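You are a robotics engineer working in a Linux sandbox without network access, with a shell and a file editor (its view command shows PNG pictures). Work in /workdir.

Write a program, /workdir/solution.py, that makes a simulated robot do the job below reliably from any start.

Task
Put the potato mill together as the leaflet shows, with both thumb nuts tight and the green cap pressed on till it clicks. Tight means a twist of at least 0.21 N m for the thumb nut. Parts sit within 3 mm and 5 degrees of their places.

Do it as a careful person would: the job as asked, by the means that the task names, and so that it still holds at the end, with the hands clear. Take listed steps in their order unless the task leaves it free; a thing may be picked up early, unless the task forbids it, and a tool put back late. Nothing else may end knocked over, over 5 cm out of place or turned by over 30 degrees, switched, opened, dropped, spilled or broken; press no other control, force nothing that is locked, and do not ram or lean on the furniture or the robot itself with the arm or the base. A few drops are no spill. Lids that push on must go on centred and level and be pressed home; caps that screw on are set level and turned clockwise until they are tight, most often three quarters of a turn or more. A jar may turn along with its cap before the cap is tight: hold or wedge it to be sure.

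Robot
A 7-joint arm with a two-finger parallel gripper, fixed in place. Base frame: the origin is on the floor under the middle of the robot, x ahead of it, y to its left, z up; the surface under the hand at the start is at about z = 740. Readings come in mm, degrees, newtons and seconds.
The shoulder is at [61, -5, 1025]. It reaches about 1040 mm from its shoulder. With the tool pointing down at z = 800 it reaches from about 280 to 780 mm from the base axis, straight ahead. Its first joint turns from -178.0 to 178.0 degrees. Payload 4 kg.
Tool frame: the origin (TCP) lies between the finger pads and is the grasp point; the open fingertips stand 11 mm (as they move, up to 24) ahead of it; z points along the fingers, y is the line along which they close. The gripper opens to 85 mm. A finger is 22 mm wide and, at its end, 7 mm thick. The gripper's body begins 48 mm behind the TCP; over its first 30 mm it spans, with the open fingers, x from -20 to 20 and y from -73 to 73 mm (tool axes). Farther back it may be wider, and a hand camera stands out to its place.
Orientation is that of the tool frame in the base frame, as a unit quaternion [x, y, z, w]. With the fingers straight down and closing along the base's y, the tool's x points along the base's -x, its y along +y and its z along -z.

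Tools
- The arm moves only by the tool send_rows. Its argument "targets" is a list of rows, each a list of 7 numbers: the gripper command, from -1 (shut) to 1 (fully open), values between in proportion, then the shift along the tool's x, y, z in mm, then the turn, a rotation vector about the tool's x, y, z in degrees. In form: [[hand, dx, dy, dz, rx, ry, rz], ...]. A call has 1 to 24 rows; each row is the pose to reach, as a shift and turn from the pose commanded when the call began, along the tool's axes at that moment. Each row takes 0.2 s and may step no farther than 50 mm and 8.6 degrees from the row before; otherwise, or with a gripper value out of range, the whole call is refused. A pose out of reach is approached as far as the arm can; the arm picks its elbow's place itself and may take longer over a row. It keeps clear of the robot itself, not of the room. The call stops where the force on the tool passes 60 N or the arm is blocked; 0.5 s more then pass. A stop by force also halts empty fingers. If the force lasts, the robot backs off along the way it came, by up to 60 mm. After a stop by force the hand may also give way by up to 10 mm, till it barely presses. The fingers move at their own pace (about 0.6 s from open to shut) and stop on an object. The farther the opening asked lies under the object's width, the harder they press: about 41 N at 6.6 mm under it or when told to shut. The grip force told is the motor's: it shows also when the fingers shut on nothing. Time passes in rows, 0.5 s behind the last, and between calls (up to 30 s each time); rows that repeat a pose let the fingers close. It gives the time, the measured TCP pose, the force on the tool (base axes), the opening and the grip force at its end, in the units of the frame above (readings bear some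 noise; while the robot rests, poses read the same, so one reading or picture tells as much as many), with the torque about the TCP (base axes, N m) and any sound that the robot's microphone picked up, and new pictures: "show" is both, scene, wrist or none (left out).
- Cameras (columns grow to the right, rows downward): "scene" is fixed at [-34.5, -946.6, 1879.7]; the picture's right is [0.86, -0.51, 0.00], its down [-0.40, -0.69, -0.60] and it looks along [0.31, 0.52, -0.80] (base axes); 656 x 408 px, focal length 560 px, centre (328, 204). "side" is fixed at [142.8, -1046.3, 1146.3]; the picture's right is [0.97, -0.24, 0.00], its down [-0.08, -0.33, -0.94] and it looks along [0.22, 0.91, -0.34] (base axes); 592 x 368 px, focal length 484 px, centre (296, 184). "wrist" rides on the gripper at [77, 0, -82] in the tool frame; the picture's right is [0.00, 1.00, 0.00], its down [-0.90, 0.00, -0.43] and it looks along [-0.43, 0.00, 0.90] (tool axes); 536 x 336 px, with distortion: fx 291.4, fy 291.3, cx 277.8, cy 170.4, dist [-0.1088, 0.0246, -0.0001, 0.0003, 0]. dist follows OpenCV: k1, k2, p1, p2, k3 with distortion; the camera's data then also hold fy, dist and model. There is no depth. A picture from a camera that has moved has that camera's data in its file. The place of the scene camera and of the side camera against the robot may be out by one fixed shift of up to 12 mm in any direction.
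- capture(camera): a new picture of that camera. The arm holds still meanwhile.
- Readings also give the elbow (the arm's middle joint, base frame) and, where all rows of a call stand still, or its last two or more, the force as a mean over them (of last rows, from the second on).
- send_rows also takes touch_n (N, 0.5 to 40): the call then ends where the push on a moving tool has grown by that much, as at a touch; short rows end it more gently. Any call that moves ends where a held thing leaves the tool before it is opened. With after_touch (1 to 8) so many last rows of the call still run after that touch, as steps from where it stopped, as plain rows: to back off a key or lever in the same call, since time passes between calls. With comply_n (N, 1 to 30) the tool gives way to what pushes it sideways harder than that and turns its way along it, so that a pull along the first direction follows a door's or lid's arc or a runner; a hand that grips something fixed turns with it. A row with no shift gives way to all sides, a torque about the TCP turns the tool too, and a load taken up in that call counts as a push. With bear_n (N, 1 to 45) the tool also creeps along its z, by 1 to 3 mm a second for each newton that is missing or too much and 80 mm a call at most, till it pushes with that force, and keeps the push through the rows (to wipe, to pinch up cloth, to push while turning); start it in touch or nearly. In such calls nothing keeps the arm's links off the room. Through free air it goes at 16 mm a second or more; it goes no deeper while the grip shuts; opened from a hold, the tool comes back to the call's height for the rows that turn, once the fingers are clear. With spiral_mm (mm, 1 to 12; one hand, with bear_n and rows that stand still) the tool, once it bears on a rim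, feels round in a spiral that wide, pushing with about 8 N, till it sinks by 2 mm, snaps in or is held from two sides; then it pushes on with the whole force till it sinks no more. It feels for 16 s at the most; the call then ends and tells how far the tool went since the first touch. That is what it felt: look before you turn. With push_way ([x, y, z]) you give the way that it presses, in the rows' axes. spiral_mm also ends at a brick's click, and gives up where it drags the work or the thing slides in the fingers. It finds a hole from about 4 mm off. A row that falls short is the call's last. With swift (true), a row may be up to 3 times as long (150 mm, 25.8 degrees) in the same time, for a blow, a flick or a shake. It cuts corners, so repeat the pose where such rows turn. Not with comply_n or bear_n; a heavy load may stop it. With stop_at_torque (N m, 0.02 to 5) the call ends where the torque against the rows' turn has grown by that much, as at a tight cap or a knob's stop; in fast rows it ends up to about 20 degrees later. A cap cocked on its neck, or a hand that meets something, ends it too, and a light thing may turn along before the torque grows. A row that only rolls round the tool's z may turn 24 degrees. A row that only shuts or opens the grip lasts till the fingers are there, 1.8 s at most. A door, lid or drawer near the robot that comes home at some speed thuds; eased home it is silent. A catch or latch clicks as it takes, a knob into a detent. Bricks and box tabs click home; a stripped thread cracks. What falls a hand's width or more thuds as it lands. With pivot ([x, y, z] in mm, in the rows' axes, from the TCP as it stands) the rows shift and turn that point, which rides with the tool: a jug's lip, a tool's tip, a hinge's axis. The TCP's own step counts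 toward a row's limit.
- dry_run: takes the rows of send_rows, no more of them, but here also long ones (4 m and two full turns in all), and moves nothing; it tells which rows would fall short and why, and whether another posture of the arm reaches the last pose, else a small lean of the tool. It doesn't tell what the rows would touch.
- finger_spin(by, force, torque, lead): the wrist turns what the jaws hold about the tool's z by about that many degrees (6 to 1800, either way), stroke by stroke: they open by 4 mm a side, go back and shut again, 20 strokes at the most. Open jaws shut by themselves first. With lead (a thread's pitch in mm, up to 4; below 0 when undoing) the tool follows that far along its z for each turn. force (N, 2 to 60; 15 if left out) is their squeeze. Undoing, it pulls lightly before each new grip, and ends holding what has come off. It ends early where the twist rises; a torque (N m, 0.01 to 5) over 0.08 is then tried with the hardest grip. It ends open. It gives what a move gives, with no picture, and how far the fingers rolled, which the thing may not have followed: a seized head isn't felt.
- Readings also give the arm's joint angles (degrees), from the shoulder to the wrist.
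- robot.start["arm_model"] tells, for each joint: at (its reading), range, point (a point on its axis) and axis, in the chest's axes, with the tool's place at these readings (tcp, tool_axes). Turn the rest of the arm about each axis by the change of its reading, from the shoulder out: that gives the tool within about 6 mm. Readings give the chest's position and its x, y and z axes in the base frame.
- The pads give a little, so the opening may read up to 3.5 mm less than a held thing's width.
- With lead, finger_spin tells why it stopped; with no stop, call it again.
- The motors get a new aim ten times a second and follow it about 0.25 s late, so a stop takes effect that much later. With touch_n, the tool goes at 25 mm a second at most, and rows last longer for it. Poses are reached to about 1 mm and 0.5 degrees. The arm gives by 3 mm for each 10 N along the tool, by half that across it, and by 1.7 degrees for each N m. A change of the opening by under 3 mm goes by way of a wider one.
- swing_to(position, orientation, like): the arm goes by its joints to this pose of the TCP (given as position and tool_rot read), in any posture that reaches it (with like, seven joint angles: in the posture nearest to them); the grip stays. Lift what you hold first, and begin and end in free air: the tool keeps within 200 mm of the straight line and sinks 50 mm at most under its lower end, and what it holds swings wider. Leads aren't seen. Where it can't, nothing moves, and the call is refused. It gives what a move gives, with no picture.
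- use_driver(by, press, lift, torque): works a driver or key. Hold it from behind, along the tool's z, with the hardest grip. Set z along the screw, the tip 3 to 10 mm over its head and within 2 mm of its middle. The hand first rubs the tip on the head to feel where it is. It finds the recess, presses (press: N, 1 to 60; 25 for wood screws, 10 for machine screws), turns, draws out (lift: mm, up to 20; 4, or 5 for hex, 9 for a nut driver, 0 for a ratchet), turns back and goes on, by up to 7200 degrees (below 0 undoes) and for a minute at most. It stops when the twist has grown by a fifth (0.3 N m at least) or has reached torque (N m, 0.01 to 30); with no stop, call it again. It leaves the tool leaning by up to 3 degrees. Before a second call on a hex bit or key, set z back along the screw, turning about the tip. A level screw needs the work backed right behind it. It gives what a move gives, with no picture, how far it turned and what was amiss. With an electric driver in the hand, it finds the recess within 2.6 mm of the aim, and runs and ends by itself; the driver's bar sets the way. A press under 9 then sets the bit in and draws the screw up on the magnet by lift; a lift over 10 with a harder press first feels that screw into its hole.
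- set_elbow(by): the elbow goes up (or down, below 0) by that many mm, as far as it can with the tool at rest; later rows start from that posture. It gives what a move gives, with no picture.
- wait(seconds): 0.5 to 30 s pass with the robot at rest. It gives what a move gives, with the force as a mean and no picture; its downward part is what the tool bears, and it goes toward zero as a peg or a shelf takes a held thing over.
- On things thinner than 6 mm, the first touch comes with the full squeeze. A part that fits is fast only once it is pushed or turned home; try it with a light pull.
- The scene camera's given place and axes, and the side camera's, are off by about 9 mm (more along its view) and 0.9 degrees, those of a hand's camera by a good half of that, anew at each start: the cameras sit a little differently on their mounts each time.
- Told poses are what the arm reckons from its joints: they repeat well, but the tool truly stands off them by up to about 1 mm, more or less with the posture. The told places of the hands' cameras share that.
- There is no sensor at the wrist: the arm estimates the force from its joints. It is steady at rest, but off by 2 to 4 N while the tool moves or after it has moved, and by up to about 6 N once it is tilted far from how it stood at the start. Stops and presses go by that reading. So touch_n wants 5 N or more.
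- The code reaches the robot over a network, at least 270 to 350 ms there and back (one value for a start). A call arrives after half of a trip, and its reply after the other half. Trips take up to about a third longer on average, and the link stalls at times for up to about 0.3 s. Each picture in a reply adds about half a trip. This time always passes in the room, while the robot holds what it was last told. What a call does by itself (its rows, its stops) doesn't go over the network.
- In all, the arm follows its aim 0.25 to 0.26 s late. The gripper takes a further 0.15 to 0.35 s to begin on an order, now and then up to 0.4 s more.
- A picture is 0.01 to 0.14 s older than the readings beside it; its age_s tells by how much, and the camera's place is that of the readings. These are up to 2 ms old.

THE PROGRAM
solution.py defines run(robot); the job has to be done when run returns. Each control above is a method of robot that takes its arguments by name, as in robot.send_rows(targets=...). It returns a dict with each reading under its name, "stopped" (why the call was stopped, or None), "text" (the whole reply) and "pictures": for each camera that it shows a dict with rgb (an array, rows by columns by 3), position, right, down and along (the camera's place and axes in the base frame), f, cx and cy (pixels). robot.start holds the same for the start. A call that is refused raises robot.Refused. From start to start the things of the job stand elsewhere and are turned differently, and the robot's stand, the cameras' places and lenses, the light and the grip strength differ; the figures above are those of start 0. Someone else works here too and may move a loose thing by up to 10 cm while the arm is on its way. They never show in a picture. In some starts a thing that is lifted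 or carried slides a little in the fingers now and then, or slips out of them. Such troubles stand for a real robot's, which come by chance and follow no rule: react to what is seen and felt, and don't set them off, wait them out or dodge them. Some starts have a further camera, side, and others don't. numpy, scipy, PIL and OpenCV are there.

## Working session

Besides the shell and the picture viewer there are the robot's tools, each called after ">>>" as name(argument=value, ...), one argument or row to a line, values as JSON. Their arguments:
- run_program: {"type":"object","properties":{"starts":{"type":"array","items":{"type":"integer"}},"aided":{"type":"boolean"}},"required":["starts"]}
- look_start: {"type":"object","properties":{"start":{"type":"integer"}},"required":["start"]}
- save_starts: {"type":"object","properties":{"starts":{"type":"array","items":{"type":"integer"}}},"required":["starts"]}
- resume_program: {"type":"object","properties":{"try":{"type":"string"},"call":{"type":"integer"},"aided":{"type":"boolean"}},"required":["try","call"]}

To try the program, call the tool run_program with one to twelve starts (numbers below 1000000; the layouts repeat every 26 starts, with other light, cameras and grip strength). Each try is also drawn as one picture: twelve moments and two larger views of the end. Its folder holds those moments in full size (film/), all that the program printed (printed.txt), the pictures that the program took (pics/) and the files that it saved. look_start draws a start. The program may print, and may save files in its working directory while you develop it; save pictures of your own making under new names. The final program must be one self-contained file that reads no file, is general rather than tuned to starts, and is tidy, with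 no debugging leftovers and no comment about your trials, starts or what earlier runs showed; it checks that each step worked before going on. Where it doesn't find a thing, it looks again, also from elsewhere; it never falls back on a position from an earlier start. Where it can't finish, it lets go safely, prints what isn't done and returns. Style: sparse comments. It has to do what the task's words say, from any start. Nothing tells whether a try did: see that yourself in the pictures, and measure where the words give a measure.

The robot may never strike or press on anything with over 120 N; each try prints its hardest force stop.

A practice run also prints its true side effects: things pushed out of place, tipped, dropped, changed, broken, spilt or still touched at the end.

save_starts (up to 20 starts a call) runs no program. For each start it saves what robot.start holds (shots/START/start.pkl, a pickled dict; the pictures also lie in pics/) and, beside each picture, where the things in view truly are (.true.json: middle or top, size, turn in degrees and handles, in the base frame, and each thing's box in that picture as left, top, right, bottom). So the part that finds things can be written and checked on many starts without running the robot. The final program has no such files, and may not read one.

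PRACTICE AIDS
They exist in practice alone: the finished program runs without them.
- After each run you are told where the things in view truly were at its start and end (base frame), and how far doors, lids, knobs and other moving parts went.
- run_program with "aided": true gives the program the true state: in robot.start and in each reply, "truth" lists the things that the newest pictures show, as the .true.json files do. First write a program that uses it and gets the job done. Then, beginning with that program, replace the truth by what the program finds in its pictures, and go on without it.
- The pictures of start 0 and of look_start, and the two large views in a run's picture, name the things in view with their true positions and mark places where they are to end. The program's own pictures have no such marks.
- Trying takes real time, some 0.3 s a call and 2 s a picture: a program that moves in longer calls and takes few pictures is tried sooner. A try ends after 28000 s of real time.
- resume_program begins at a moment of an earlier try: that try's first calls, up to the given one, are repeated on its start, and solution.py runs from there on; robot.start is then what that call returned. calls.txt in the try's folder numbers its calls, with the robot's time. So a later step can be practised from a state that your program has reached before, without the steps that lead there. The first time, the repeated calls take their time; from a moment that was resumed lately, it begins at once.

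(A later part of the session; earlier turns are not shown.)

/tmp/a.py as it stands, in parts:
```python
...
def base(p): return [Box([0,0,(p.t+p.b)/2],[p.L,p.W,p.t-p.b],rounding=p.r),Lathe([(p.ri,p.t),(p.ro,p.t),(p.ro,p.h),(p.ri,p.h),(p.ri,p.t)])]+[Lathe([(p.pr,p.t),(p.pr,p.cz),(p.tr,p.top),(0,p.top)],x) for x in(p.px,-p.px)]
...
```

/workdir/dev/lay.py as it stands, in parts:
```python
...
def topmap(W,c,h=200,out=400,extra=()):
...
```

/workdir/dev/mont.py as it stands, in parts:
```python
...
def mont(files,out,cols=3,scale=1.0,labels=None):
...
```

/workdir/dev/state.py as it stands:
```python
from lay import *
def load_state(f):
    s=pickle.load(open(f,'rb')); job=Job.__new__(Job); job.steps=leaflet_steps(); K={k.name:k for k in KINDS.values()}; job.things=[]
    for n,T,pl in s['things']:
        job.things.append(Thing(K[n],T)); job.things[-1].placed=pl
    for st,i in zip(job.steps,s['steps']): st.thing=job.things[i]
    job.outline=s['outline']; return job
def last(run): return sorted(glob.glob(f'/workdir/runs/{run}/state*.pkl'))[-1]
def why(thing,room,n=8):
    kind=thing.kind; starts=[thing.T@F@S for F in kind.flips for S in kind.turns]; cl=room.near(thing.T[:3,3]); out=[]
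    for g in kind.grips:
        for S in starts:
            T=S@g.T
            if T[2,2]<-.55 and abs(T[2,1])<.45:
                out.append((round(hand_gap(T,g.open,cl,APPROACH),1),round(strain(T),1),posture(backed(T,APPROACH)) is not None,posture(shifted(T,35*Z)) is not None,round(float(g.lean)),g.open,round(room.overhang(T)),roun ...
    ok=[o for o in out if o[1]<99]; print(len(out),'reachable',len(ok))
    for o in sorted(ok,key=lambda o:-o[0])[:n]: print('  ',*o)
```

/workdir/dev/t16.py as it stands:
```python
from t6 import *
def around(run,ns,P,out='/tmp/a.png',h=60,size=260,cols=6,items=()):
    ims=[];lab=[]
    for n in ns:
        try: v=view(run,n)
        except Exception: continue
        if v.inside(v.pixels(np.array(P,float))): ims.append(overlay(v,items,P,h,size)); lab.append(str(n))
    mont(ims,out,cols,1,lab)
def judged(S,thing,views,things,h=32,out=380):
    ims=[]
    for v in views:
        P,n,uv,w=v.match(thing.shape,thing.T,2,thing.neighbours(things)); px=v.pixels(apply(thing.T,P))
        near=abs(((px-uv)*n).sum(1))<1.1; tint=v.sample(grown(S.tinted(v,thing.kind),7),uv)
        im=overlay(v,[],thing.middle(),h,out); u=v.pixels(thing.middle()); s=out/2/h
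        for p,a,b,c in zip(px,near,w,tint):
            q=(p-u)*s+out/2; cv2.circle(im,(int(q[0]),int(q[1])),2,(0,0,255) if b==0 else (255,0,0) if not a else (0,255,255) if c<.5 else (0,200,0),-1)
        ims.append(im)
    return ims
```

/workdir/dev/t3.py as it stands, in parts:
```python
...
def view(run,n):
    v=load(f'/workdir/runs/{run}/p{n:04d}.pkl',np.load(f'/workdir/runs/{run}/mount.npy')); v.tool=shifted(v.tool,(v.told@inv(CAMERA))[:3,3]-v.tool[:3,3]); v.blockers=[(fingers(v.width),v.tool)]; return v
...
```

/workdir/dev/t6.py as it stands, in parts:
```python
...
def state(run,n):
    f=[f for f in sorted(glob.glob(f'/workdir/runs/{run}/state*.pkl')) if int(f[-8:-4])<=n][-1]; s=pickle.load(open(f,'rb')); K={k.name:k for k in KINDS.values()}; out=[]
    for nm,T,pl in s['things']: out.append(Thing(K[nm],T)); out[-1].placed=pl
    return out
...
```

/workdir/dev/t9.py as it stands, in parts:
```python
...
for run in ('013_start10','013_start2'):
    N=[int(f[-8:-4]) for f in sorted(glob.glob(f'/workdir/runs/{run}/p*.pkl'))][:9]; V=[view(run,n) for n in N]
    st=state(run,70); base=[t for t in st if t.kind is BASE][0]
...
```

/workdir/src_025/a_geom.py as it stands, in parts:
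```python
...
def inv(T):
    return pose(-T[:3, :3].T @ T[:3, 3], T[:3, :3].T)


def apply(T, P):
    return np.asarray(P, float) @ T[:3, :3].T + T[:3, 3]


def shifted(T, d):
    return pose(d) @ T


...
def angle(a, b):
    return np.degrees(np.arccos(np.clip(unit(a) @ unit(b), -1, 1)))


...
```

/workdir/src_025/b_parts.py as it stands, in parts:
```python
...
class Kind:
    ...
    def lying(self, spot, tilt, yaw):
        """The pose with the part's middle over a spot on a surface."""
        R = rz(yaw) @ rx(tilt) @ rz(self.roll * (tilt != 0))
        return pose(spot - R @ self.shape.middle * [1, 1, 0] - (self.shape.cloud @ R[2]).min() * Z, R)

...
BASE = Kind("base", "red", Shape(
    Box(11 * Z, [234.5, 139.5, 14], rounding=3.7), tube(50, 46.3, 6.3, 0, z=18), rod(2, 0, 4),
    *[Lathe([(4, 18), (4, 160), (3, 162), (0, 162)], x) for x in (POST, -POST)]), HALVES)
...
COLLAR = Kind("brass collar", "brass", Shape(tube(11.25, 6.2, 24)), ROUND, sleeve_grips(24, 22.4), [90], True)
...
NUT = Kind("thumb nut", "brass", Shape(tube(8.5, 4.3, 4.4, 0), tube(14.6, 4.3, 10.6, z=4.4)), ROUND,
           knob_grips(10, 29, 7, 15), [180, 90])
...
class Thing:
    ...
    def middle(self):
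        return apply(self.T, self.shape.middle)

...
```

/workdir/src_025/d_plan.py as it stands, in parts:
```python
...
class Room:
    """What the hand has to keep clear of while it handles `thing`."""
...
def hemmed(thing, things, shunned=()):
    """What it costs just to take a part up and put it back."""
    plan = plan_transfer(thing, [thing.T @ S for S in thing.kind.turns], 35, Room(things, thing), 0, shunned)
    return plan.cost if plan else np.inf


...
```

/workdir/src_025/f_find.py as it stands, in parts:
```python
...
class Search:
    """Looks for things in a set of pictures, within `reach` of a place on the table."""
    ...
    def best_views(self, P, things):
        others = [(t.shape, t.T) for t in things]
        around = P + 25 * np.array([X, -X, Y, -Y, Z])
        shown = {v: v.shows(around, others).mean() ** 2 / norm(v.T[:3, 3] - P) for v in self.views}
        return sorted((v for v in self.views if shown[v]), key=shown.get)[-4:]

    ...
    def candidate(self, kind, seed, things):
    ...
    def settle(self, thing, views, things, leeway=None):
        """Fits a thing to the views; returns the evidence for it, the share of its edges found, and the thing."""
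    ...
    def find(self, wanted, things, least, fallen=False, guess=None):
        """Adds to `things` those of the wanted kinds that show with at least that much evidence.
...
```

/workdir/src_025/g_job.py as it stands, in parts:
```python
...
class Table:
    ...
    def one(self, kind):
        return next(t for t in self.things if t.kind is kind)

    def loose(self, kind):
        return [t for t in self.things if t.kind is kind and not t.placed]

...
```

```bash
cd /workdir; for s in 50 10 51 47 48 38; do echo "--- $s"; awk '/===== cap/{p=1} p' runs/025_start$s/log.txt | grep -v '^  #.*[^p] *$\|^base now\|^width\|capture' | grep -v "^  #" | cut -c1-175; awk '/===== cap/{p=1} p' runs/025_start$s/log.txt | grep -o "^  #[0-9]*\|heard.*" | grep -B1 heard | tr '\n' ' '; echo; done; cat dev/nuts.py
```

```text
--- 50
===== cap 451 1030
plan [('cap', 0, 3)] 0
pick cap lean 0.0 cost 3.5 support 0.72 moved 0.6 TRUE-est [-0.4, 0.9, 0.0] c [-141, 585, 749] yaw 162.0/-60 tilt 0/0.0
in hand 0.71 0.71 shift [-0.03, -0.29, 0.1] turn [-0.01, 0.02, -0.0] TRUE-est [0.0, 0.4, 0.3] c [120, 487, 950] yaw 162.0/-60 tilt 0/0.4
mate [249, 207] [-0.29, -0.07, -0.02] [-4.16, -1.57, 0.97] TRUE-est [-0.1, 0.4, -0.5] c [108, 508, 919] yaw 120.0/121 tilt 5/4.4
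in hand 0.65 0.65 shift [-0.1, 0.07, -0.05] turn [-0.05, 0.03, -0.0] TRUE-est [-0.2, 0.6, 0.0] c [108, 507, 942] yaw 162.0/-60 tilt 0/0.4
mate [489, 391] [-0.0, -0.04, -0.05] [0.29, -0.6, -0.53] TRUE-est [0.1, 0.5, -0.4] c [108, 508, 919] yaw 120.0/120 tilt 5/4.4
down left 0.1 rise 11.5 [0.48, -0.11] [0.4, -1.7, -0.2]
TROUBLE it did not click
seated? [0.47, 0.13, -1.3] 0.79
DONE
END [(' base', [109.0, 506.0, 821.0], 0), ('indle', [109.0, 507.0, 872.0], 1), ('crank', [108.0, 508.0, 919.0], 5), ('d cap', [109.0, 507.0, 918.0], 1)]
real 1854.25 cpu 110.3 sim 1129.2
  #496 heard: snap 
--- 10
===== cap 577 1483
plan [('cap', -12, 5)] 0
pick cap lean -12.0 cost 4.85 support 0.82 moved 0.3 TRUE-est [-1.5, 1.4, 0.0] c [-161, 484, 749] yaw -73.0/-150 tilt 0/0.0
in hand 0.62 0.62 shift [-0.06, 0.76, 0.07] turn [0.06, 0.02, -0.01] TRUE-est [-1.0, 1.0, -0.2] c [197, 462, 951] yaw 1.0/-76 tilt 0/0.2
mate [484, 367] [-0.03, 1.06, -0.06] [-1.06, 4.45, -0.21] TRUE-est [-1.6, 0.3, -0.2] c [192, 484, 919] yaw 14.0/14 tilt 5/4.6
in hand 0.68 0.68 shift [0.03, 0.08, 0.21] turn [0.0, 0.01, -0.0] TRUE-est [-1.6, 0.6, 0.2] c [191, 484, 940] yaw 1.0/-76 tilt 0/0.2
mate [910, 696] [0.01, -0.06, -0.08] [-0.15, -0.09, -0.01] TRUE-est [-1.6, 0.3, -0.1] c [192, 484, 919] yaw 14.0/14 tilt 5/4.5
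down left 0.13 rise 11.5 [-0.32, 0.0] [1.3, -0.3, 0.4]
TROUBLE it did not click
seated? [-0.49, -1.37, -1.13] 0.83
DONE
END [(' base', [191.0, 483.0, 821.0], 0), ('indle', [191.0, 484.0, 872.0], 0), ('crank', [192.0, 484.0, 919.0], 4), ('d cap', [191.0, 484.0, 918.0], 1)]
real 2746.3 cpu 155.96 sim 1583.5
  #620 heard: snap 
--- 51
===== cap 379 873
plan [('cap', -12, 4)] 0
pick cap lean -12.0 cost 4.01 support 0.75 moved 0.99 TRUE-est [1.0, -0.6, 0.0] c [16, 284, 749] yaw 161.0/-90 tilt 0/0.0
TROUBLE the grip missed it
found cap [16.22, 0.87] TRUE-est [0.8, 0.2, 0.0] c [31, 367, 749] yaw 160.0/0 tilt 0/0.0
found cap [23.16, 0.88] TRUE-est [1.2, 0.6, 0.0] c [31, 367, 749] yaw 160.0/0 tilt 0/0.0
plan [('cap', 0, 4)] 0
pick cap lean 0.0 cost 4.16 support 0.73 moved 0.82 TRUE-est [1.2, -0.3, 0.0] c [31, 367, 749] yaw 160.0/-45 tilt 0/0.0
in hand 0.68 0.68 shift [-0.08, 0.35, 0.18] turn [0.01, 0.01, 0.0] TRUE-est [0.4, -0.7, 0.7] c [144, 484, 951] yaw 124.0/-81 tilt 0/0.3
mate [474, 352] [-0.85, 0.59, -0.05] [-2.07, -2.97, 0.29] TRUE-est [0.8, -0.9, 0.0] c [139, 507, 919] yaw -170.0/-170 tilt 4/3.6
in hand 0.68 0.68 shift [-0.02, -0.05, 0.15] turn [-0.0, 0.0, 0.0] TRUE-est [1.5, -0.2, 0.7] c [140, 507, 941] yaw 124.0/-81 tilt 1/0.5
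mate [889, 650] [0.13, 0.5, -0.02] [2.25, -0.99, -0.4] TRUE-est [1.1, -0.5, 0.0] c [139, 507, 919] yaw -170.0/-170 tilt 4/4.0
down left 0.05 rise 11.5 [-0.27, -0.27] [0.8, 0.0, -0.8]
DONE
END [(' base', [142.0, 507.0, 821.0], 0), ('indle', [141.0, 507.0, 872.0], 2), ('crank', [138.0, 507.0, 919.0], 4), ('d cap', [139.0, 507.0, 919.0], 2)]
real 1758.29 cpu 107.59 sim 997.1
  #437 heard: snap 
--- 47
===== cap 364 863
plan [('cap', -12, 5)] 0
pick cap lean -12.0 cost 5.38 support 0.79 moved 0.69 TRUE-est [0.7, -1.8, 0.0] c [55, 415, 749] yaw 152.0/165 tilt 0/0.0
in hand 0.72 0.72 shift [0.02, 0.74, 0.21] turn [0.06, -0.03, -0.01] TRUE-est [0.4, -2.3, 0.5] c [-12, 506, 951] yaw -99.0/-86 tilt 0/0.1
mate [476, 365] [1.85, 0.19, -0.06] [-0.9, 4.0, 0.43] TRUE-est [0.8, -2.5, -0.4] c [-10, 529, 919] yaw 4.0/4 tilt 5/4.1
in hand 0.69 0.69 shift [0.07, 0.06, 0.26] turn [-0.0, 0.01, 0.0] TRUE-est [0.2, -2.3, 0.0] c [-11, 529, 941] yaw -99.0/-86 tilt 0/0.4
mate [910, 703] [-0.07, -0.04, -0.1] [0.2, 0.52, -0.18] TRUE-est [0.6, -2.4, -0.3] c [-10, 529, 919] yaw 4.0/4 tilt 5/4.6
down left -0.34 rise 11.5 [0.02, 0.25] [1.5, -1.3, 0.6]
DONE
END [(' base', [-13.0, 528.0, 821.0], 0), ('indle', [-12.0, 528.0, 872.0], 1), ('crank', [-10.0, 528.0, 919.0], 4), ('d cap', [-11.0, 528.0, 918.0], 1)]
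real 1614.25 cpu 92.09 sim 933.0
  #391 heard: snap 
--- 48
===== cap 484 1187
plan [('cap', 0, 4)] 0
pick cap lean 0.0 cost 4.24 support 0.66 moved 1.22 TRUE-est [1.4, 0.3, 0.0] c [266, 432, 749] yaw -157.0/-165 tilt 0/0.0
in hand 0.7 0.7 shift [-0.2, 0.3, -0.27] turn [-0.01, 0.06, 0.0] TRUE-est [0.9, 0.1, 0.1] c [118, 468, 950] yaw -83.0/-91 tilt 0/0.3
mate [294, 207] [0.04, 0.26, -0.0] [2.05, 0.5, -0.64] TRUE-est [1.3, -0.3, 0.9] c [119, 489, 919] yaw -95.0/-96 tilt 5/2.1
in hand 0.69 0.69 shift [-0.07, 0.03, 0.09] turn [-0.02, 0.02, 0.0] TRUE-est [1.3, -0.1, 0.4] c [119, 489, 940] yaw -83.0/-91 tilt 0/0.3
mate [632, 427] [-0.04, 0.11, 0.03] [0.75, 0.2, 0.01] TRUE-est [1.2, -0.0, 0.8] c [119, 489, 919] yaw -95.0/-96 tilt 5/2.9
down left 0.24 rise 11.5 [0.1, -0.36] [0.2, -0.1, 2.7]
DONE
END [(' base', [120.0, 490.0, 821.0], 0), ('indle', [119.0, 490.0, 872.0], 0), ('crank', [119.0, 489.0, 919.0], 5), ('d cap', [119.0, 490.0, 919.0], 0)]
real 2443.92 cpu 115.26 sim 1239.2
  #506 heard: snap 
--- 38
===== cap 376 884
plan [('cap', -12, 4)] 0
pick cap lean -12.0 cost 4.5 support 0.79 moved 0.77 TRUE-est [0.5, -0.6, 0.0] c [342, -168, 749] yaw -136.0/75 tilt 0/0.0
in hand 0.66 0.66 shift [-0.11, 0.87, 0.08] turn [0.03, 0.04, -0.01] TRUE-est [-1.3, 0.2, -0.1] c [494, -141, 950] yaw -33.0/177 tilt 0/0.1
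mate [305, 264] [0.02, -0.32, 0.02] [-0.47, -3.55, -0.59] TRUE-est [-1.3, -0.4, 0.3] c [515, -142, 919] yaw 178.0/177 tilt 5/3.6
in hand 0.71 0.71 shift [0.03, 0.06, 0.29] turn [0.02, 0.04, -0.0] TRUE-est [-0.9, -0.6, 0.5] c [516, -142, 940] yaw -33.0/177 tilt 0/0.2
mate [594, 484] [0.18, -0.0, 0.06] [-0.07, -0.28, 0.21] TRUE-est [-1.4, -0.4, 0.2] c [515, -142, 919] yaw 178.0/178 tilt 5/3.9
down left 0.11 rise 11.5 [1.03, -0.06] [-4.3, -0.2, 0.9]
DONE
END [(' base', [518.0, -142.0, 821.0], 0), ('indle', [517.0, -142.0, 872.0], 1), ('crank', [515.0, -142.0, 919.0], 5), ('d cap', [516.0, -142.0, 918.0], 1)]
real 1646.05 cpu 87.32 sim 941.5
  #400 heard: snap 
import re,sys,glob
for r in sys.argv[1:]:
    L=open(r+'/log.txt').read(); out=[]
    for sec in L.split('===== thumb nut')[1:]:
        sec=sec.split('=====')[0]
        if '\nstroke' not in sec: continue
        a,b=sec.split('\nstroke',1); y=lambda s:re.findall(r'\nplaced .* c \[.*, (\d+)\] yaw (-?[\d.]+)',s)
        ya,yb=y(a),y(b)
        if ya and yb: out.append((round((float(ya[-1][1])-float(yb[-1][1])+180)%360-180),yb[-1][0],b.count('\nwrench')))
    print(r[5:],out)
```

```bash
cd /workdir; for s in 50 10; do echo "--- $s"; awk '/===== cap/{p=1} p' runs/025_start$s/log.txt | awk '/^down left/{p=1} p' | grep -v capture| cut -c1-250 | sed 's/q \[[^]]*\]//' | head -42; done; python dev/nuts.py runs/025_start{47,48,50,51,38,10}
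```

```text
--- 50
down left 0.1 rise 11.5 [0.48, -0.11] [0.4, -1.7, -0.2]
  #469 send_rows {'n': 1, 'to': [-0.2, 0.0, 0.0, 0.0, 0.0, 0.0, 0.0]} t 1066.5 p [108.4, 507.2, 938.8] F [0, -1, -2] w 34.0   
  #470 send_rows {'n': 4, 'to': [-0.2, 0.0, 0.0, -20.0, 0.0, 0.0, 0.0]} t 1068.1 p [108.2, 507.4, 959.0] F [1, -2, -4] w 34.0   
  #471 send_rows {'n': 4, 'to': [-0.2, 0.0, -0.0, -40.0, 0.0, 0.0, 0.0]} t 1069.8 p [108.4, 507.3, 998.9] F [0, -1, -2] w 34.0   
  #472 send_rows {'n': 1, 'to': [-1.0, 0.0, 0.0, 0.0, 0.0, 0.0, 0.0]} t 1071.3 p [108.4, 507.3, 998.8] F [0, -1, -1] w 0.0   
  #473 send_rows {'n': 5, 'to': [-1.0, -0.2, -0.4, 20.2, -0.1, 0.1, 29.8]} t 1073.1 p [107.8, 507.2, 979.0] F [-2, -3, -1] w 0.0   
  #474 send_rows {'touch_n': 8, 'n': 14, 'to': [-1.0, -0.4, 0.3, 31.4, 0.2, -0.2, -0.1]} t 1076.9 p [108.8, 507.3, 951.7] F [-1, -3, 5] w 0.0   
  #475 send_rows {'n': 8, 'to': [-1.0, 0.6, 0.1, -60.0, 0.0, 0.0, 0.0]} t 1079.3 p [109.1, 507.1, 1006.9] F [-2, 0, -1] w 0.0   
  #476 send_rows {'n': 1, 'to': [-1.0, 0.0, 0.0, 0.0, 0.0, 0.0, 0.0]} t 1080.4 p [109.0, 507.0, 1006.5] F [-2, -1, -1] w 0.0   
  #477 send_rows {'n': 2, 'to': [-1.0, -0.1, -1.0, 27.9, 0.2, -0.1, 0.1]} t 1081.7 p [107.6, 507.6, 978.5] F [-2, -3, 0] w 0.0   
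  #478 send_rows {'touch_n': 8, 'n': 14, 'to': [-1.0, -0.5, 0.7, 30.9, -0.3, 0.3, 0.1]} t 1085.3 p [108.2, 507.2, 951.9] F [0, -2, 6] w 0.0   
  #479 send_rows {'n': 8, 'to': [-1.0, 0.5, 0.2, -60.0, 0.0, 0.0, 0.0]} t 1087.8 p [108.7, 507.0, 1008.4] F [2, -3, -2] w 0.0   
  #480 send_rows {'n': 1, 'to': [-1.0, 0.0, 0.0, 0.0, 0.0, 0.0, 0.0]} t 1088.8 p [108.2, 507.2, 1007.8] F [2, -4, -2] w 0.0   
  #481 send_rows {'n': 2, 'to': [-1.0, -0.3, -0.2, 29.2, 0.2, -0.1, 0.1]} t 1090.1 p [108.2, 506.6, 978.9] F [-1, -3, 0] w 0.0   
  #482 send_rows {'touch_n': 8, 'n': 14, 'to': [-1.0, 0.2, 0.1, 31.3, -0.3, -0.2, 0.1]} t 1093.8 p [108.6, 507.3, 951.7] F [-3, 1, 4] w 0.0   
  #483 send_rows {'n': 8, 'to': [-1.0, 0.2, 0.0, -60.0, 0.0, 0.0, 0.0]} t 1096.2 p [107.9, 507.4, 1007.7] F [0, 0, -4] w 0.0   
TROUBLE it did not click
  #484 send_rows {'n': 1, 'to': [-0.2, 0.0, 0.0, 0.0, 0.0, 0.0, 0.0]} t 1097.7 p [108.0, 507.3, 1007.6] F [0, 0, -3] w 34.0   
  #485 send_rows {'n': 2, 'to': [-0.2, 0.0, 0.0, 0.0, 0.0, 0.0, 0.0]} t 1099.0 p [108.0, 507.3, 1007.6] F [0, 0, -3] w 34.0   
  #486 send_rows {'n': 1, 'to': [-1.0, 0.0, 0.0, 0.0, 0.0, 0.0, 0.0]} t 1100.7 p [108.0, 507.3, 1007.6] F [0, 0, -3] w 0.0   
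  #487 swing_to {} t 1105.0 p [12.9, 465.9, 992.5] F [0, -1, -2] w 0.0   
  #489 swing_to {} t 1109.1 p [97.8, 438.5, 1000.4] F [-3, -3, -4] w 0.0   
  #491 send_rows {'n': 5, 'to': [-1.0, 17.5, 102.2, 24.7, 23.1, -4.0, 1.6]} t 1112.6 p [203.6, 447.1, 988.3] F [0, -2, -2] w 0.0   
base now [0.25, -0.62, 0.0] TRUE-est [-0.6, 1.0, -0.1] c [109, 506, 821] yaw -60.0/120 tilt 0/0.2
seated? [0.47, 0.13, -1.3] 0.79
  #493 send_rows {'n': 1, 'to': [-1.0, 0.0, 0.0, 0.0, 0.0, 0.0, 0.0]} t 1114.5 p [203.3, 447.0, 988.3] F [0, -2, -2] w 0.0   
  #494 swing_to {} t 1118.3 p [108.3, 507.2, 977.5] F [-1, -1, -4] w 0.0   
  #495 send_rows {'touch_n': 8, 'n': 14, 'to': [-1.0, -0.6, 0.3, 31.1, 0.2, -0.0, -0.1]} t 1122.1 p [108.9, 506.4, 952.1] F [1, -2, -1] w 0.0  stopped in row 14: the force on the tool changed by as much as was asked; the c
  #496 send_rows {'bear_n': 20, 'push_way': [-0.0028288429952125736, -4.00119235532178e-06, 0.9999959988076448], 'n': 8, 'to': [-1.0, 0.0, 0.0, 0.0, 0.0, 0.0, 0.0]} t 1124.6 p [109.3, 506.7, 950.4] F [0, -7, 20] w 0.0   he
  #497 send_rows {'n': 8, 'to': [-1.0, 0.7, 0.0, -60.0, 0.0, 0.0, 0.0]} t 1127.0 p [108.5, 506.7, 997.5] F [0, -2, -3] w 0.0   
DONE
END [(' base', [109.0, 506.0, 821.0], 0), ('indle', [109.0, 507.0, 872.0], 1), ('crank', [108.0, 508.0, 919.0], 5), ('d cap', [109.0, 507.0, 918.0], 1)]
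  #499 send_rows {'n': 4, 'to': [-1.0, 0.2, 0.0, -53.6, 0.0, 0.0, 0.0]} t 1129.2 p [109.0, 506.4, 1050.8] F [0, -3, -5] w 0.0   
real 1854.25 cpu 110.3 sim 1129.2
--- 10
down left 0.13 rise 11.5 [-0.32, 0.0] [1.3, -0.3, 0.4]
  #593 send_rows {'n': 1, 'to': [-0.2, 0.0, 0.0, 0.0, 0.0, 0.0, 0.0]} t 1519.1 p [190.4, 489.9, 940.4] F [0, 0, -2] w 33.6   
  #594 send_rows {'n': 4, 'to': [-0.2, -0.0, 0.0, -20.0, 0.0, 0.0, 0.0]} t 1520.8 p [189.6, 493.0, 959.9] F [0, -2, -2] w 33.6   
  #595 send_rows {'n': 4, 'to': [-0.2, -0.0, -0.0, -40.0, 0.0, 0.0, 0.0]} t 1522.5 p [186.9, 501.1, 999.4] F [-1, -1, -3] w 33.6   
  #596 send_rows {'n': 1, 'to': [-1.0, 0.0, 0.0, 0.0, 0.0, 0.0, 0.0]} t 1524.0 p [187.1, 501.0, 999.2] F [-2, -2, -3] w 0.0   
  #597 swing_to {} t 1526.3 p [192.1, 484.8, 979.2] F [-1, -1, -2] w 0.0   
  #598 send_rows {'touch_n': 8, 'n': 14, 'to': [-1.0, -0.1, -0.2, 31.1, -0.2, 0.1, -0.1]} t 1530.0 p [191.6, 485.3, 951.8] F [-1, 0, 7] w 0.0   
  #599 send_rows {'n': 8, 'to': [-1.0, 0.6, 0.2, -60.0, 0.0, 0.0, 0.0]} t 1532.5 p [191.5, 484.8, 1008.2] F [0, -1, -4] w 0.0   
  #600 send_rows {'n': 1, 'to': [-1.0, 0.0, 0.0, 0.0, 0.0, 0.0, 0.0]} t 1533.6 p [191.5, 484.8, 1007.9] F [0, -1, -4] w 0.0   
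  #601 send_rows {'n': 2, 'to': [-1.0, -0.1, 0.3, 28.8, 0.1, -0.2, 0.1]} t 1534.8 p [192.2, 485.3, 979.1] F [0, -1, -1] w 0.0   
  #602 send_rows {'touch_n': 8, 'n': 14, 'to': [-1.0, -0.6, -0.1, 31.0, -0.2, 0.2, 0.1]} t 1538.5 p [192.0, 485.4, 951.8] F [-1, -2, 6] w 0.0   
  #603 send_rows {'n': 8, 'to': [-1.0, 0.6, 0.3, -60.0, 0.0, 0.0, 0.0]} t 1541.1 p [192.1, 484.8, 1007.9] F [0, 0, -1] w 0.0   
  #604 send_rows {'n': 1, 'to': [-1.0, 0.0, 0.0, 0.0, 0.0, 0.0, 0.0]} t 1542.2 p [192.1, 484.8, 1007.8] F [0, 0, -2] w 0.0   
  #605 send_rows {'n': 2, 'to': [-1.0, -0.2, -0.4, 28.7, 0.3, -0.1, 0.1]} t 1543.5 p [191.3, 484.6, 979.2] F [-1, -2, 0] w 0.0   
  #606 send_rows {'touch_n': 8, 'n': 14, 'to': [-1.0, 0.2, 0.3, 31.1, 0.2, -0.0, 0.1]} t 1547.2 p [192.3, 485.5, 951.8] F [-1, -3, 6] w 0.0   
  #607 send_rows {'n': 8, 'to': [-1.0, 0.3, -0.0, -60.0, 0.0, 0.0, 0.0]} t 1549.6 p [192.2, 485.3, 1008.3] F [-1, 0, -2] w 0.0   
TROUBLE it did not click
  #608 send_rows {'n': 1, 'to': [-0.2, 0.0, 0.0, 0.0, 0.0, 0.0, 0.0]} t 1551.4 p [192.2, 485.4, 1008.6] F [0, 0, -1] w 34.0   
  #609 send_rows {'n': 2, 'to': [-0.2, 0.0, 0.0, 0.0, 0.0, 0.0, 0.0]} t 1552.6 p [192.2, 485.4, 1008.6] F [0, 0, -2] w 34.0   
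  #610 send_rows {'n': 1, 'to': [-1.0, 0.0, 0.0, 0.0, 0.0, 0.0, 0.0]} t 1554.1 p [192.2, 485.4, 1008.6] F [0, 0, -1] w 0.0   
  #611 swing_to {} t 1558.3 p [85.8, 460.8, 990.9] F [2, 0, -3] w 0.0   
  #613 swing_to {} t 1562.9 p [163.9, 383.4, 998.9] F [-1, 0, -2] w 0.0   
  #615 send_rows {'n': 5, 'to': [-1.0, 35.9, 95.7, 41.4, 15.3, -12.1, 16.0]} t 1566.4 p [271.1, 410.2, 990.3] F [1, -1, -2] w 0.0   
base now [-0.02, 0.29, 0.0] TRUE-est [-0.6, 1.8, 0.2] c [191, 483, 821] yaw 14.0/14 tilt 0/0.2
seated? [-0.49, -1.37, -1.13] 0.83
  #617 send_rows {'n': 1, 'to': [-1.0, 0.0, 0.0, 0.0, 0.0, 0.0, 0.0]} t 1568.1 p [270.8, 410.0, 990.4] F [0, 0, -2] w 0.0   
  #618 swing_to {} t 1572.5 p [191.9, 483.9, 977.7] F [-2, -2, 0] w 0.0   
  #619 send_rows {'touch_n': 8, 'n': 14, 'to': [-1.0, -0.1, -0.4, 30.9, 0.0, 0.3, 0.2]} t 1576.5 p [190.6, 484.5, 952.0] F [-1, -1, 0] w 0.0  stopped in row 14: the force on the tool changed by as much as was asked; the c
  #620 send_rows {'bear_n': 20, 'push_way': [-0.006412995723668738, -0.004787729641390644, 0.9999679750525658], 'n': 8, 'to': [-1.0, 0.0, 0.0, 0.0, 0.0, 0.0, 0.0]} t 1578.9 p [190.6, 484.5, 950.4] F [-2, -5, 20] w 0.0   h
  #621 send_rows {'n': 8, 'to': [-1.0, 0.7, 0.2, -60.0, 0.0, 0.0, 0.0]} t 1581.3 p [191.0, 484.8, 998.5] F [0, 0, -3] w 0.0   
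DONE
END [(' base', [191.0, 483.0, 821.0], 0), ('indle', [191.0, 484.0, 872.0], 0), ('crank', [192.0, 484.0, 919.0], 4), ('d cap', [191.0, 484.0, 918.0], 1)]
  #623 send_rows {'n': 4, 'to': [-1.0, 0.3, 0.3, -53.2, 0.0, 0.0, 0.0]} t 1583.5 p [191.9, 484.0, 1052.3] F [0, 0, -3] w 0.0   
real 2746.3 cpu 155.96 sim 1583.5
025_start47 [(27, '897', 3), (27, '897', 3)]
025_start48 [(39, '897', 18), (41, '897', 18)]
025_start50 [(29, '897', 4), (27, '897', 4)]
025_start51 [(30, '897', 3), (29, '897', 3)]
025_start38 [(21, '897', 4), (24, '897', 5)]
025_start10 [(28, '897', 18), (29, '897', 18)]
```

```bash
cd /workdir; grep -h "^wrench\|^stroke\|^===== thumb" runs/025_start38/log.txt | cut -c1-110; python dev/nuts.py runs/023_* runs/024_*; grep -h "^stroke" runs/025_start{47,48,50,51,10}/log.txt | cut -c1-30;  awk '/^stroke/{p=1} p' runs/025_start38/log.txt | grep -B2 -A2 "^wrench" | head -24 | cut -c1-330 | sed 's/q \[[^]]*\]//'
```

```text
===== thumb nut 238 478
stroke 0.0 12 [-20.59, 19.79, -0.0, 108.68, -0.03, 51.43, 89.43] [-20.59, 19.79, -0.0, 108.68, -0.03, 51.43, -
wrench 0.48 stopped in row 8: the torque g 0.0 24.8
wrench 0.48 stopped in row 9: the torque g 0.14 24.8
wrench 0.48  0.37 24.9
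wrench 0.48 stopped in row 9: the torque g 0.09 24.9
===== thumb nut 294 648
stroke 0.0 12 [-14.95, 41.4, -0.0, 70.13, -0.02, 68.42, 91.65] [-14.95, 41.4, -0.0, 70.13, -0.02, 68.42, -84.3
wrench 0.48  0.25 24.9
wrench 0.48 stopped in row 19: the torque  0.01 24.3
wrench 0.48 stopped in row 12: the torque  0.04 25.0
wrench 0.48  0.13 25.6
wrench 0.48 stopped in row 5: the torque g 0.12 24.5
023_start26 [(29, '897', 3)]
023_start27 [(37, '897', 18), (38, '897', 18)]
023_start30 []
023_start31 [(29, '897', 18), (30, '897', 18)]
023_start32 []
023_start33 []
023_start34 [(37, '897', 18), (35, '897', 18)]
023_start37 [(25, '897', 5), (26, '897', 4)]
023_start39 [(27, '897', 18), (26, '897', 18)]
023_start41 [(30, '897', 18), (31, '897', 18)]
023_start42 [(29, '897', 18)]
023_start44 []
024_start28 [(31, '897', 18), (31, '897', 18)]
024_start29 [(31, '897', 3), (32, '897', 3)]
024_start30 []
024_start32 [(33, '897', 4), (33, '897', 4)]
024_start33 [(31, '897', 3), (25, '897', 3)]
024_start35 [(31, '897', 3), (23, '897', 3)]
024_start36 [(28, '897', 4), (28, '897', 3)]
024_start38 [(31, '897', 18), (26, '897', 6)]
024_start40 [(27, '897', 3), (35, '897', 11)]
024_start43 [(28, '897', 18), (28, '897', 18)]
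024_start45 [(33, '897', 3), (32, '897', 3)]
024_start46 [(23, '897', 4), (28, '897', 7)]
stroke 0.0 12 [87.92, 36.86, -
stroke 0.0 12 [95.0, 40.37, -2
stroke 0.0 12 [84.1, 43.41, 0.
stroke 0.0 12 [81.74, 21.04, 0
stroke 0.0 12 [89.71, 43.51, 0
stroke 0.0 12 [77.0, 24.96, 0.
stroke 0.0 12 [71.67, 38.53, 0
stroke 0.0 12 [91.58, 31.53, 0
stroke 0.0 12 [66.16, 38.65, -
stroke 0.0 12 [85.06, 27.74, 0
  #277 send_rows {'n': 1, 'to': [-1.0, 0.0, 0.0, 0.0, 0.0, 0.0, 0.0]} t 612.0 p [424.1, -137.2, 917.4] F [-2, -1, 2] w 30.0   
  #278 send_rows {'stop_at_torque': 0.48, 'n': 22, 'to': [-1.0, 0.0, 0.0, 0.0, -0.0, -0.0, 88.0]} t 614.8 p [424.5, -137.3, 917.2] F [-1, -1, 3] w 29.2  stopped in row 8: the torque grew by the amount asked; the commanded pose is now the measured one 
wrench 0.48 stopped in row 8: the torque g 0.0 24.8
  #279 send_rows {'n': 1, 'to': [0.0, 0.0, 0.0, 0.0, 0.0, 0.0, 0.0]} t 616.2 p [424.5, -137.4, 917.2] F [0, -2, 2] w 43.2   
  #280 send_rows {'n': 3, 'to': [0.0, -0.4, 0.6, 0.2, 0.1, 0.1, -25.7]} t 617.6 p [423.4, -137.7, 917.2] F [-3, 2, 1] w 43.2   
  #281 send_rows {'n': 1, 'to': [-1.0, 0.0, 0.0, 0.0, 0.0, 0.0, 0.0]} t 619.1 p [423.3, -137.5, 917.0] F [-3, 2, 1] w 29.6   
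  #282 send_rows {'stop_at_torque': 0.48, 'n': 22, 'to': [-1.0, 0.0, 0.0, 0.0, -0.0, -0.0, 88.0]} t 622.1 p [423.8, -137.2, 916.9] F [0, 1, 1] w 29.2  stopped in row 9: the torque grew by the amount asked; the commanded pose is now the measured one 
wrench 0.48 stopped in row 9: the torque g 0.14 24.8
  #283 send_rows {'n': 1, 'to': [0.0, 0.0, 0.0, 0.0, 0.0, 0.0, 0.0]} t 623.5 p [423.4, -137.1, 916.6] F [-1, 0, 1] w 43.6   
  #284 send_rows {'n': 3, 'to': [0.0, 0.8, 0.7, -0.4, -0.3, 0.3, -27.8]} t 624.9 p [424.4, -137.8, 917.2] F [-2, 0, 2] w 43.6   
  #285 send_rows {'n': 1, 'to': [-1.0, 0.0, 0.0, 0.0, 0.0, 0.0, 0.0]} t 626.4 p [423.8, -137.1, 917.7] F [-4, 2, 1] w 29.6   
  #286 send_rows {'stop_at_torque': 0.48, 'n': 22, 'to': [-1.0, 0.0, 0.0, 0.0, -0.0, -0.0, 88.0]} t 634.0 p [424.2, -137.1, 917.5] F [0, 3, 3] w 29.2   
wrench 0.48  0.37 24.9
  #287 send_rows {'n': 1, 'to': [0.0, 0.0, 0.0, 0.0, 0.0, 0.0, 0.0]} t 635.5 p [423.8, -138.5, 917.6] F [-1, 1, 1] w 43.6   
  #288 send_rows {'n': 7, 'to': [0.0, -0.4, -0.5, 0.6, -0.2, 0.2, -88.4]} t 637.9 p [424.3, -138.2, 917.1] F [-2, 2, 3] w 43.2   
  #289 send_rows {'n': 1, 'to': [-1.0, 0.0, 0.0, 0.0, 0.0, 0.0, 0.0]} t 640.0 p [424.0, -137.0, 917.2] F [-2, 2, 2] w 29.2   
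  #290 send_rows {'stop_at_torque': 0.48, 'n': 22, 'to': [-1.0, 0.0, 0.0, 0.0, -0.0, -0.0, 88.0]} t 643.0 p [424.8, -137.3, 916.8] F [-4, 1, 0] w 29.2  stopped in row 9: the torque grew by the amount asked; the commanded pose is now the measured one 
wrench 0.48 stopped in row 9: the torque g 0.09 24.9
  #291 send_rows {'n': 1, 'to': [0.0, 0.0, 0.0, 0.0, 0.0, 0.0, 0.0]} t 644.4 p [424.8, -137.3, 916.8] F [-3, 1, 0] w 43.6   
  #292 send_rows {'n': 3, 'to': [0.0, -0.6, 0.7, -0.2, 0.0, -0.1, -28.6]} t 645.9 p [424.3, -137.8, 916.5] F [-2, 1, -1] w 43.2   
--
  #332 send_rows {'n': 1, 'to': [-1.0, 0.0, 0.0, 0.0, 0.0, 0.0, 0.0]} t 787.8 p [611.7, -147.8, 918.0] F [-1, 1, 1] w 29.2   
  #333 send_rows {'stop_at_torque': 0.48, 'n': 22, 'to': [-1.0, 0.0, 0.0, 0.0, -0.0, -0.0, 88.0]} t 794.2 p [611.8, -147.7, 917.4] F [-2, 1, 2] w 29.6   
wrench 0.48  0.25 24.9
```

```bash
cd /workdir; export OMP_NUM_THREADS=1 OPENBLAS_NUM_THREADS=1
cat > /tmp/t.py <<'E'
import sys; sys.path.insert(0,'/workdir/dev')
from state import *
job=load_state(last('025_start7')); t=job.loose(COLLAR)[0]; base=job.one(BASE)
print(apply(inv(base.T),t.middle()), (inv(base.T)@t.T)[:3,2])
why(t,Room(job.things,t),12)
print(hemmed(t,job.things))
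cv2.imwrite('/tmp/a.png',topmap(job.things,t.middle(),300,600))
E
python /tmp/t.py
```

```text
[-129.81284126  -12.69895684   12.29588827] [-0.07057732 -0.99748618 -0.00633669]
472 reachable 240
   1.4 0.8 False True 0 31 0 -49
   1.4 0.8 False True 0 31 0 -49
   0.8 0.7 False True 0 38 0 -49
   0.8 0.7 False True 0 38 0 -49
   -3.2 6.6 True True -45 29.4 0 41
   -4.5 6.6 True True -45 36.4 0 41
   -9 7.1 True True -36 36.4 0 21
   -9 6.4 True True -36 36.4 0 41
   -9 6.1 True True -36 36.4 0 61
   -9 10.9 True True 48 36.4 0 -152
   -9 8.6 True True -48 36.4 0 28
   -9 6.8 True True -48 36.4 0 41
inf
```

View /tmp/a.png

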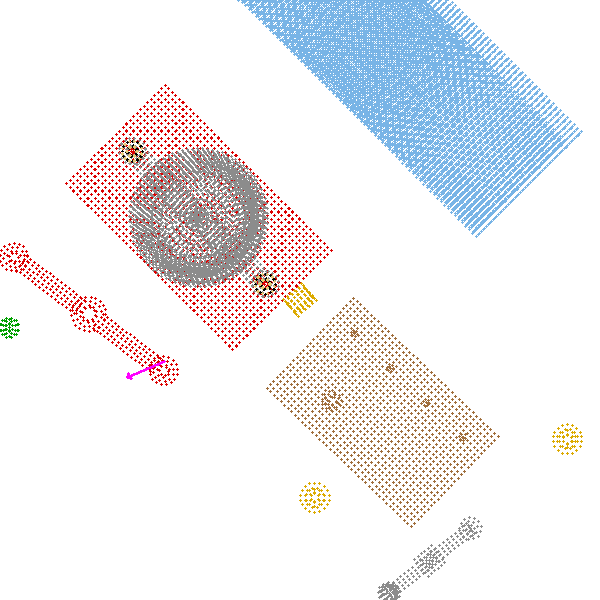

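```bash
cd /workdir; export OMP_NUM_THREADS=1 OPENBLAS_NUM_THREADS=1; cat > /tmp/t.py <<'E'
import sys; sys.path.insert(0,'/workdir/dev')
from t16 import *
run='025_start4'; ims=[]
N=[int(f[-8:-4]) for f in sorted(glob.glob(f'/workdir/runs/{run}/p*.pkl')) if int(f[-8:-4])>=590]; print(N)
V=[view(run,n) for n in N]; things=[t for t in state(run,599) if t.kind is not NUT or t.placed]
P=np.array([181.3,476.2,740]); S=Search(V,P,70); views=S.best_views(P+10*Z,things)
for tilt,dz in ((180,0),(0,-4.4),(0,0)):
    e,s,t=S.settle(Thing(NUT,shifted(NUT.lying(P,tilt,0),dz*Z)),views,things); print(tilt,dz,e,s,t.middle())
    if tilt or dz: ims+=judged(S,t,views,things,h=20)
print([(round(f[0],1),round(f[1],2),f[2].middle().round(1),angle(f[2].T[:3,2],Z).round()) for f in [S.candidate(NUT,P,things)]])
S.find([NUT],list(things),7,True); print([(round(f[0],1),round(f[1],2),f[2].middle().round(1),angle(f[2].T[:3,2],Z).round()) for f in S.found])
mont(ims,'/tmp/a.png',4)
E
python /tmp/t.py
```

```text
[590, 593, 595, 597, 599]
180 0 28.1875 0.8064516129032258 [181.18032527 475.94826431 747.5       ]
0 -4.4 30.825 0.8966789667896679 [181.09414573 475.91881063 743.1       ]
0 0 20.4875 0.7408759124087592 [180.72655995 475.70345657 747.5       ]
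[(np.float64(28.2), np.float64(0.81), array([181.2, 475.9, 747.5]), np.float64(180.0))]
[(np.float64(28.2), np.float64(0.81), array([181.2, 475.9, 747.5]), np.float64(180.0))]
```

View /tmp/a.png

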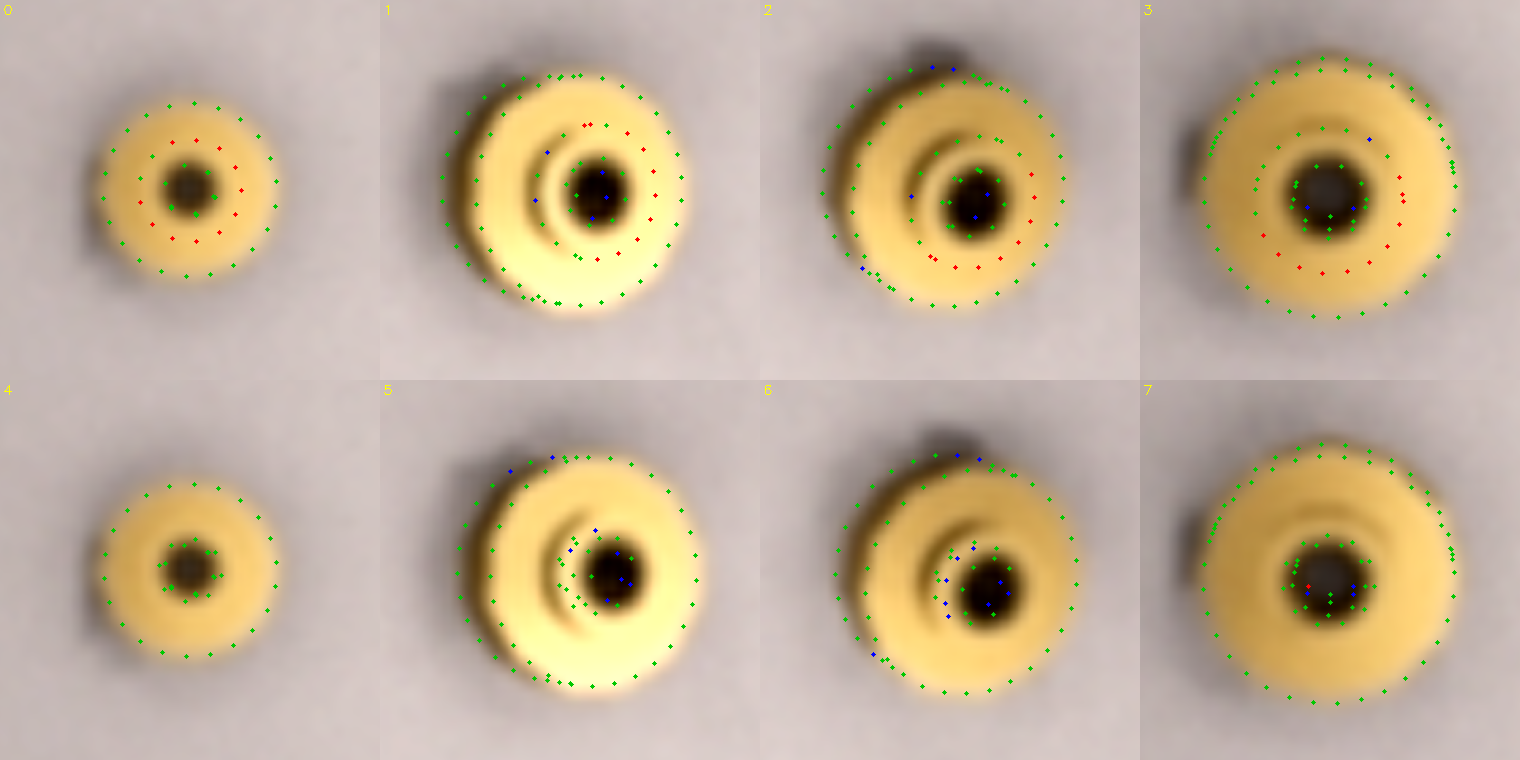

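```bash
cd /workdir; export OMP_NUM_THREADS=1 OPENBLAS_NUM_THREADS=1; grep -n "Room(\|hemmed(\|\.outline" src/*.py dev/*.py | grep -v "view.outline\|v.outline\|self.outline(" | cut -c1-170; ls dev; cat dev/t13.py | head -40
```

```text
src/d_plan.py:230:def hemmed(thing, things, shunned=()):
src/d_plan.py:232:    plan = plan_transfer(thing, [thing.T @ S for S in thing.kind.turns], 35, Room(things, thing), 0, shunned)
src/g_job.py:22:        self.arm, self.things, self.outline = arm, [], None
src/g_job.py:37:            way, room = rz(bearing(place - SHOULDER) + side) @ X, Room(self.things)
src/g_job.py:70:        self.outline = np.vstack([t.cloud() for t in self.things if t.kind is not LEAFLET])
src/g_job.py:183:        rooms = {t: Room(self.things, t) for t in self.loose(step.kind)}
src/g_job.py:185:            routes = [self.route(step, t, room, shunned, depth and room.free_spots(step.kind, self.outline), depth)
src/g_job.py:194:        spots = Room([*self.things, *planned], thing).free_spots(thing.kind, self.outline)
src/g_job.py:195:        plans = [p for spot in spots for p in plan_setting_down(thing, spot, Room(self.things, thing))]
src/g_job.py:205:                cost = hemmed(thing, later + mill)
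src/g_job.py:212:        cost, thing = min(((hemmed(t, self.things, shunned), t) for t in self.loose(kind)), key=lambda c: c[0])
src/g_job.py:215:            if hemmed(thing, [t for t in self.things if t is not other]) < min(cost - 15, 45):
src/g_job.py:224:        arm.travel(backed(thing.T @ grip.T, APPROACH), Room(self.things))
src/g_job.py:292:        self.arm.travel(T, Room(self.things, thing), Thing(thing.kind, self.held))
src/g_job.py:334:        if posture(release) is None or Room(self.things, thing).gap(release, self.arm.width) < -1:
src/g_job.py:506:            arm.travel(shifted(T, 25 * Z), Room(self.things))
src/g_job.py:554:        grip, path = plan_stroke(nut, Room(self.things, nut))
src/g_job.py:558:            arm.travel(backed(path[0], 45), Room(self.things))
dev/exp2.py:5:        grip,path=plan_stroke(nut,Room(job.things,nut))
dev/exp2.py:6:        arm.set_fingers(grip.open); arm.travel(backed(path[0],45),Room(job.things)); arm.move(shifted(path[0],5*Z),5); arm.move(path[0],2)
dev/exp3.py:11:        a.travel(shifted(T,45*Z),Room(job.things)); a.move(shifted(T,8*Z),10)
dev/plantest.py:5:    job=Job.__new__(Job); job.things=W; job.steps=leaflet_steps(); job.outline=np.vstack([t.cloud() for t in W if t.kind is not LEAFLET])
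dev/run_aided.py:47:    arm=job.arm; arm.set_fingers(30); room=Room(job.things,thing)
dev/run_dev.py:8:    pickle.dump(dict(things=[(t.kind.name,t.T,t.placed) for t in job.things],steps=[job.things.index(s.thing) for s in job.steps if s.thing],outline=job.
dev/run_dev.py:18:    job.outline=s['outline']
dev/state.py:7:    job.outline=s['outline']; return job
dev/t2.py:5:    W=layout(s); job=Job.__new__(Job); job.things=W; job.steps=leaflet_steps(); job.outline=np.vstack([t.cloud() for t in W if t.kind is not LEAFLET])
dev/t2.py:7:    t=job.loose(k)[0]; room=Room(W,t); spots=room.free_spots(k,job.outline); print(s,spots,t.T[:3,3],t.cloud()[:,2].min())
dev/t4.py:11:      if not m: why(n,Room(job.things,n),4)
dev/t5.py:5:room=Room(job.things,n); spots=room.free_spots(kind,job.outline); print(spots)
base0.py
cam0.py
data.py
exp1.py
exp2.py
exp3.py
findtest.py
handtest.py
hook.py
inhand.py
inhand_cases.pkl
lay.py
lay10.pkl
lay2.pkl
lib.py
meas1.py
meas2.py
meas3.py
meas4.py
meas5.py
miss.py
mont.py
nuts.py
plan_map.py
plantest.py
prep.py
run_aided.py
run_dev.py
run_survey.py
s2.py
show.py
slips.py
src_ctx3
state.py
sub.py
survey.py
t1.py
t10.py
t11.py
t12.py
t13.py
t14.py
t15.py
t16.py
t2.py
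t3.py
t4.py
t5.py
t6.py
t7.py
t8.py
t9.py
trace.py
world.py
from t6 import *
import types
C=pickle.load(open('/workdir/dev/inhand_cases.pkl','rb')); K={k.name:k for k in KINDS.values()}
def setup(kind,case):
    run,N,GT,gi,things=case; job=Job.__new__(Job); job.things=[]
    for n,T,pl in things: job.things.append(Thing(K[n],T)); job.things[-1].placed=pl
    th=Thing(kind,pose()); job.things.append(th); job.plan=Plan(0,th,min(kind.grips,key=lambda g:norm(g.T-GT)),None,None,0); job.held=inv(GT); job.arm=types.SimpleNamespace()
    return job,th
def terr(th,v,job):
    tr=[t for t in v.truth if KINDS.get(t['name']) is th.kind]; b=[t for t in v.truth if t['name']=='mill base']
    if not tr: return None
    m=apply(th.T,th.kind.height/2*Z) if th.kind is not CRANK else th.middle(); c=tr[0]
    return np.round(c['centre']-m,1),round(wrap(c['yaw']-bearing(th.T[:3,0]),180),1)*(th.kind.turns is not ROUND),c['tilt'],round(angle(th.T[:3,2],Z),1)
if __name__=='__main__':
  kind=K[sys.argv[1]]; ims=[]; S=[]
  for case in C[kind.name]:
    job,th=setup(kind,case); line=''
    if len(sys.argv)>2 and case[0] not in sys.argv[2:]: continue
    for n in case[1]:
        v=view(case[0],n); job.arm.T=v.tool; t0=time.time(); s=job.check_grip(v); e=terr(th,v,job); S.append(s)
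        line+=f' | {s:.2f} {e and e[0].tolist()} {e and tuple(map(float,e[1:]))} {time.time()-t0:.1f}s'
    print(case[0],line)
    if len(sys.argv)>2: ims.append(overlay(v,[(kind.shape,th.T)],out=800,others=th.neighbours(job.things)))
  print(np.mean(S),np.sort(S)[:12].round(2))
  if ims: cv2.imwrite('/tmp/a.png',np.vstack([np.hstack((ims+[0*ims[0]])[i:i+2]) for i in range(0,len(ims),2)]))
```

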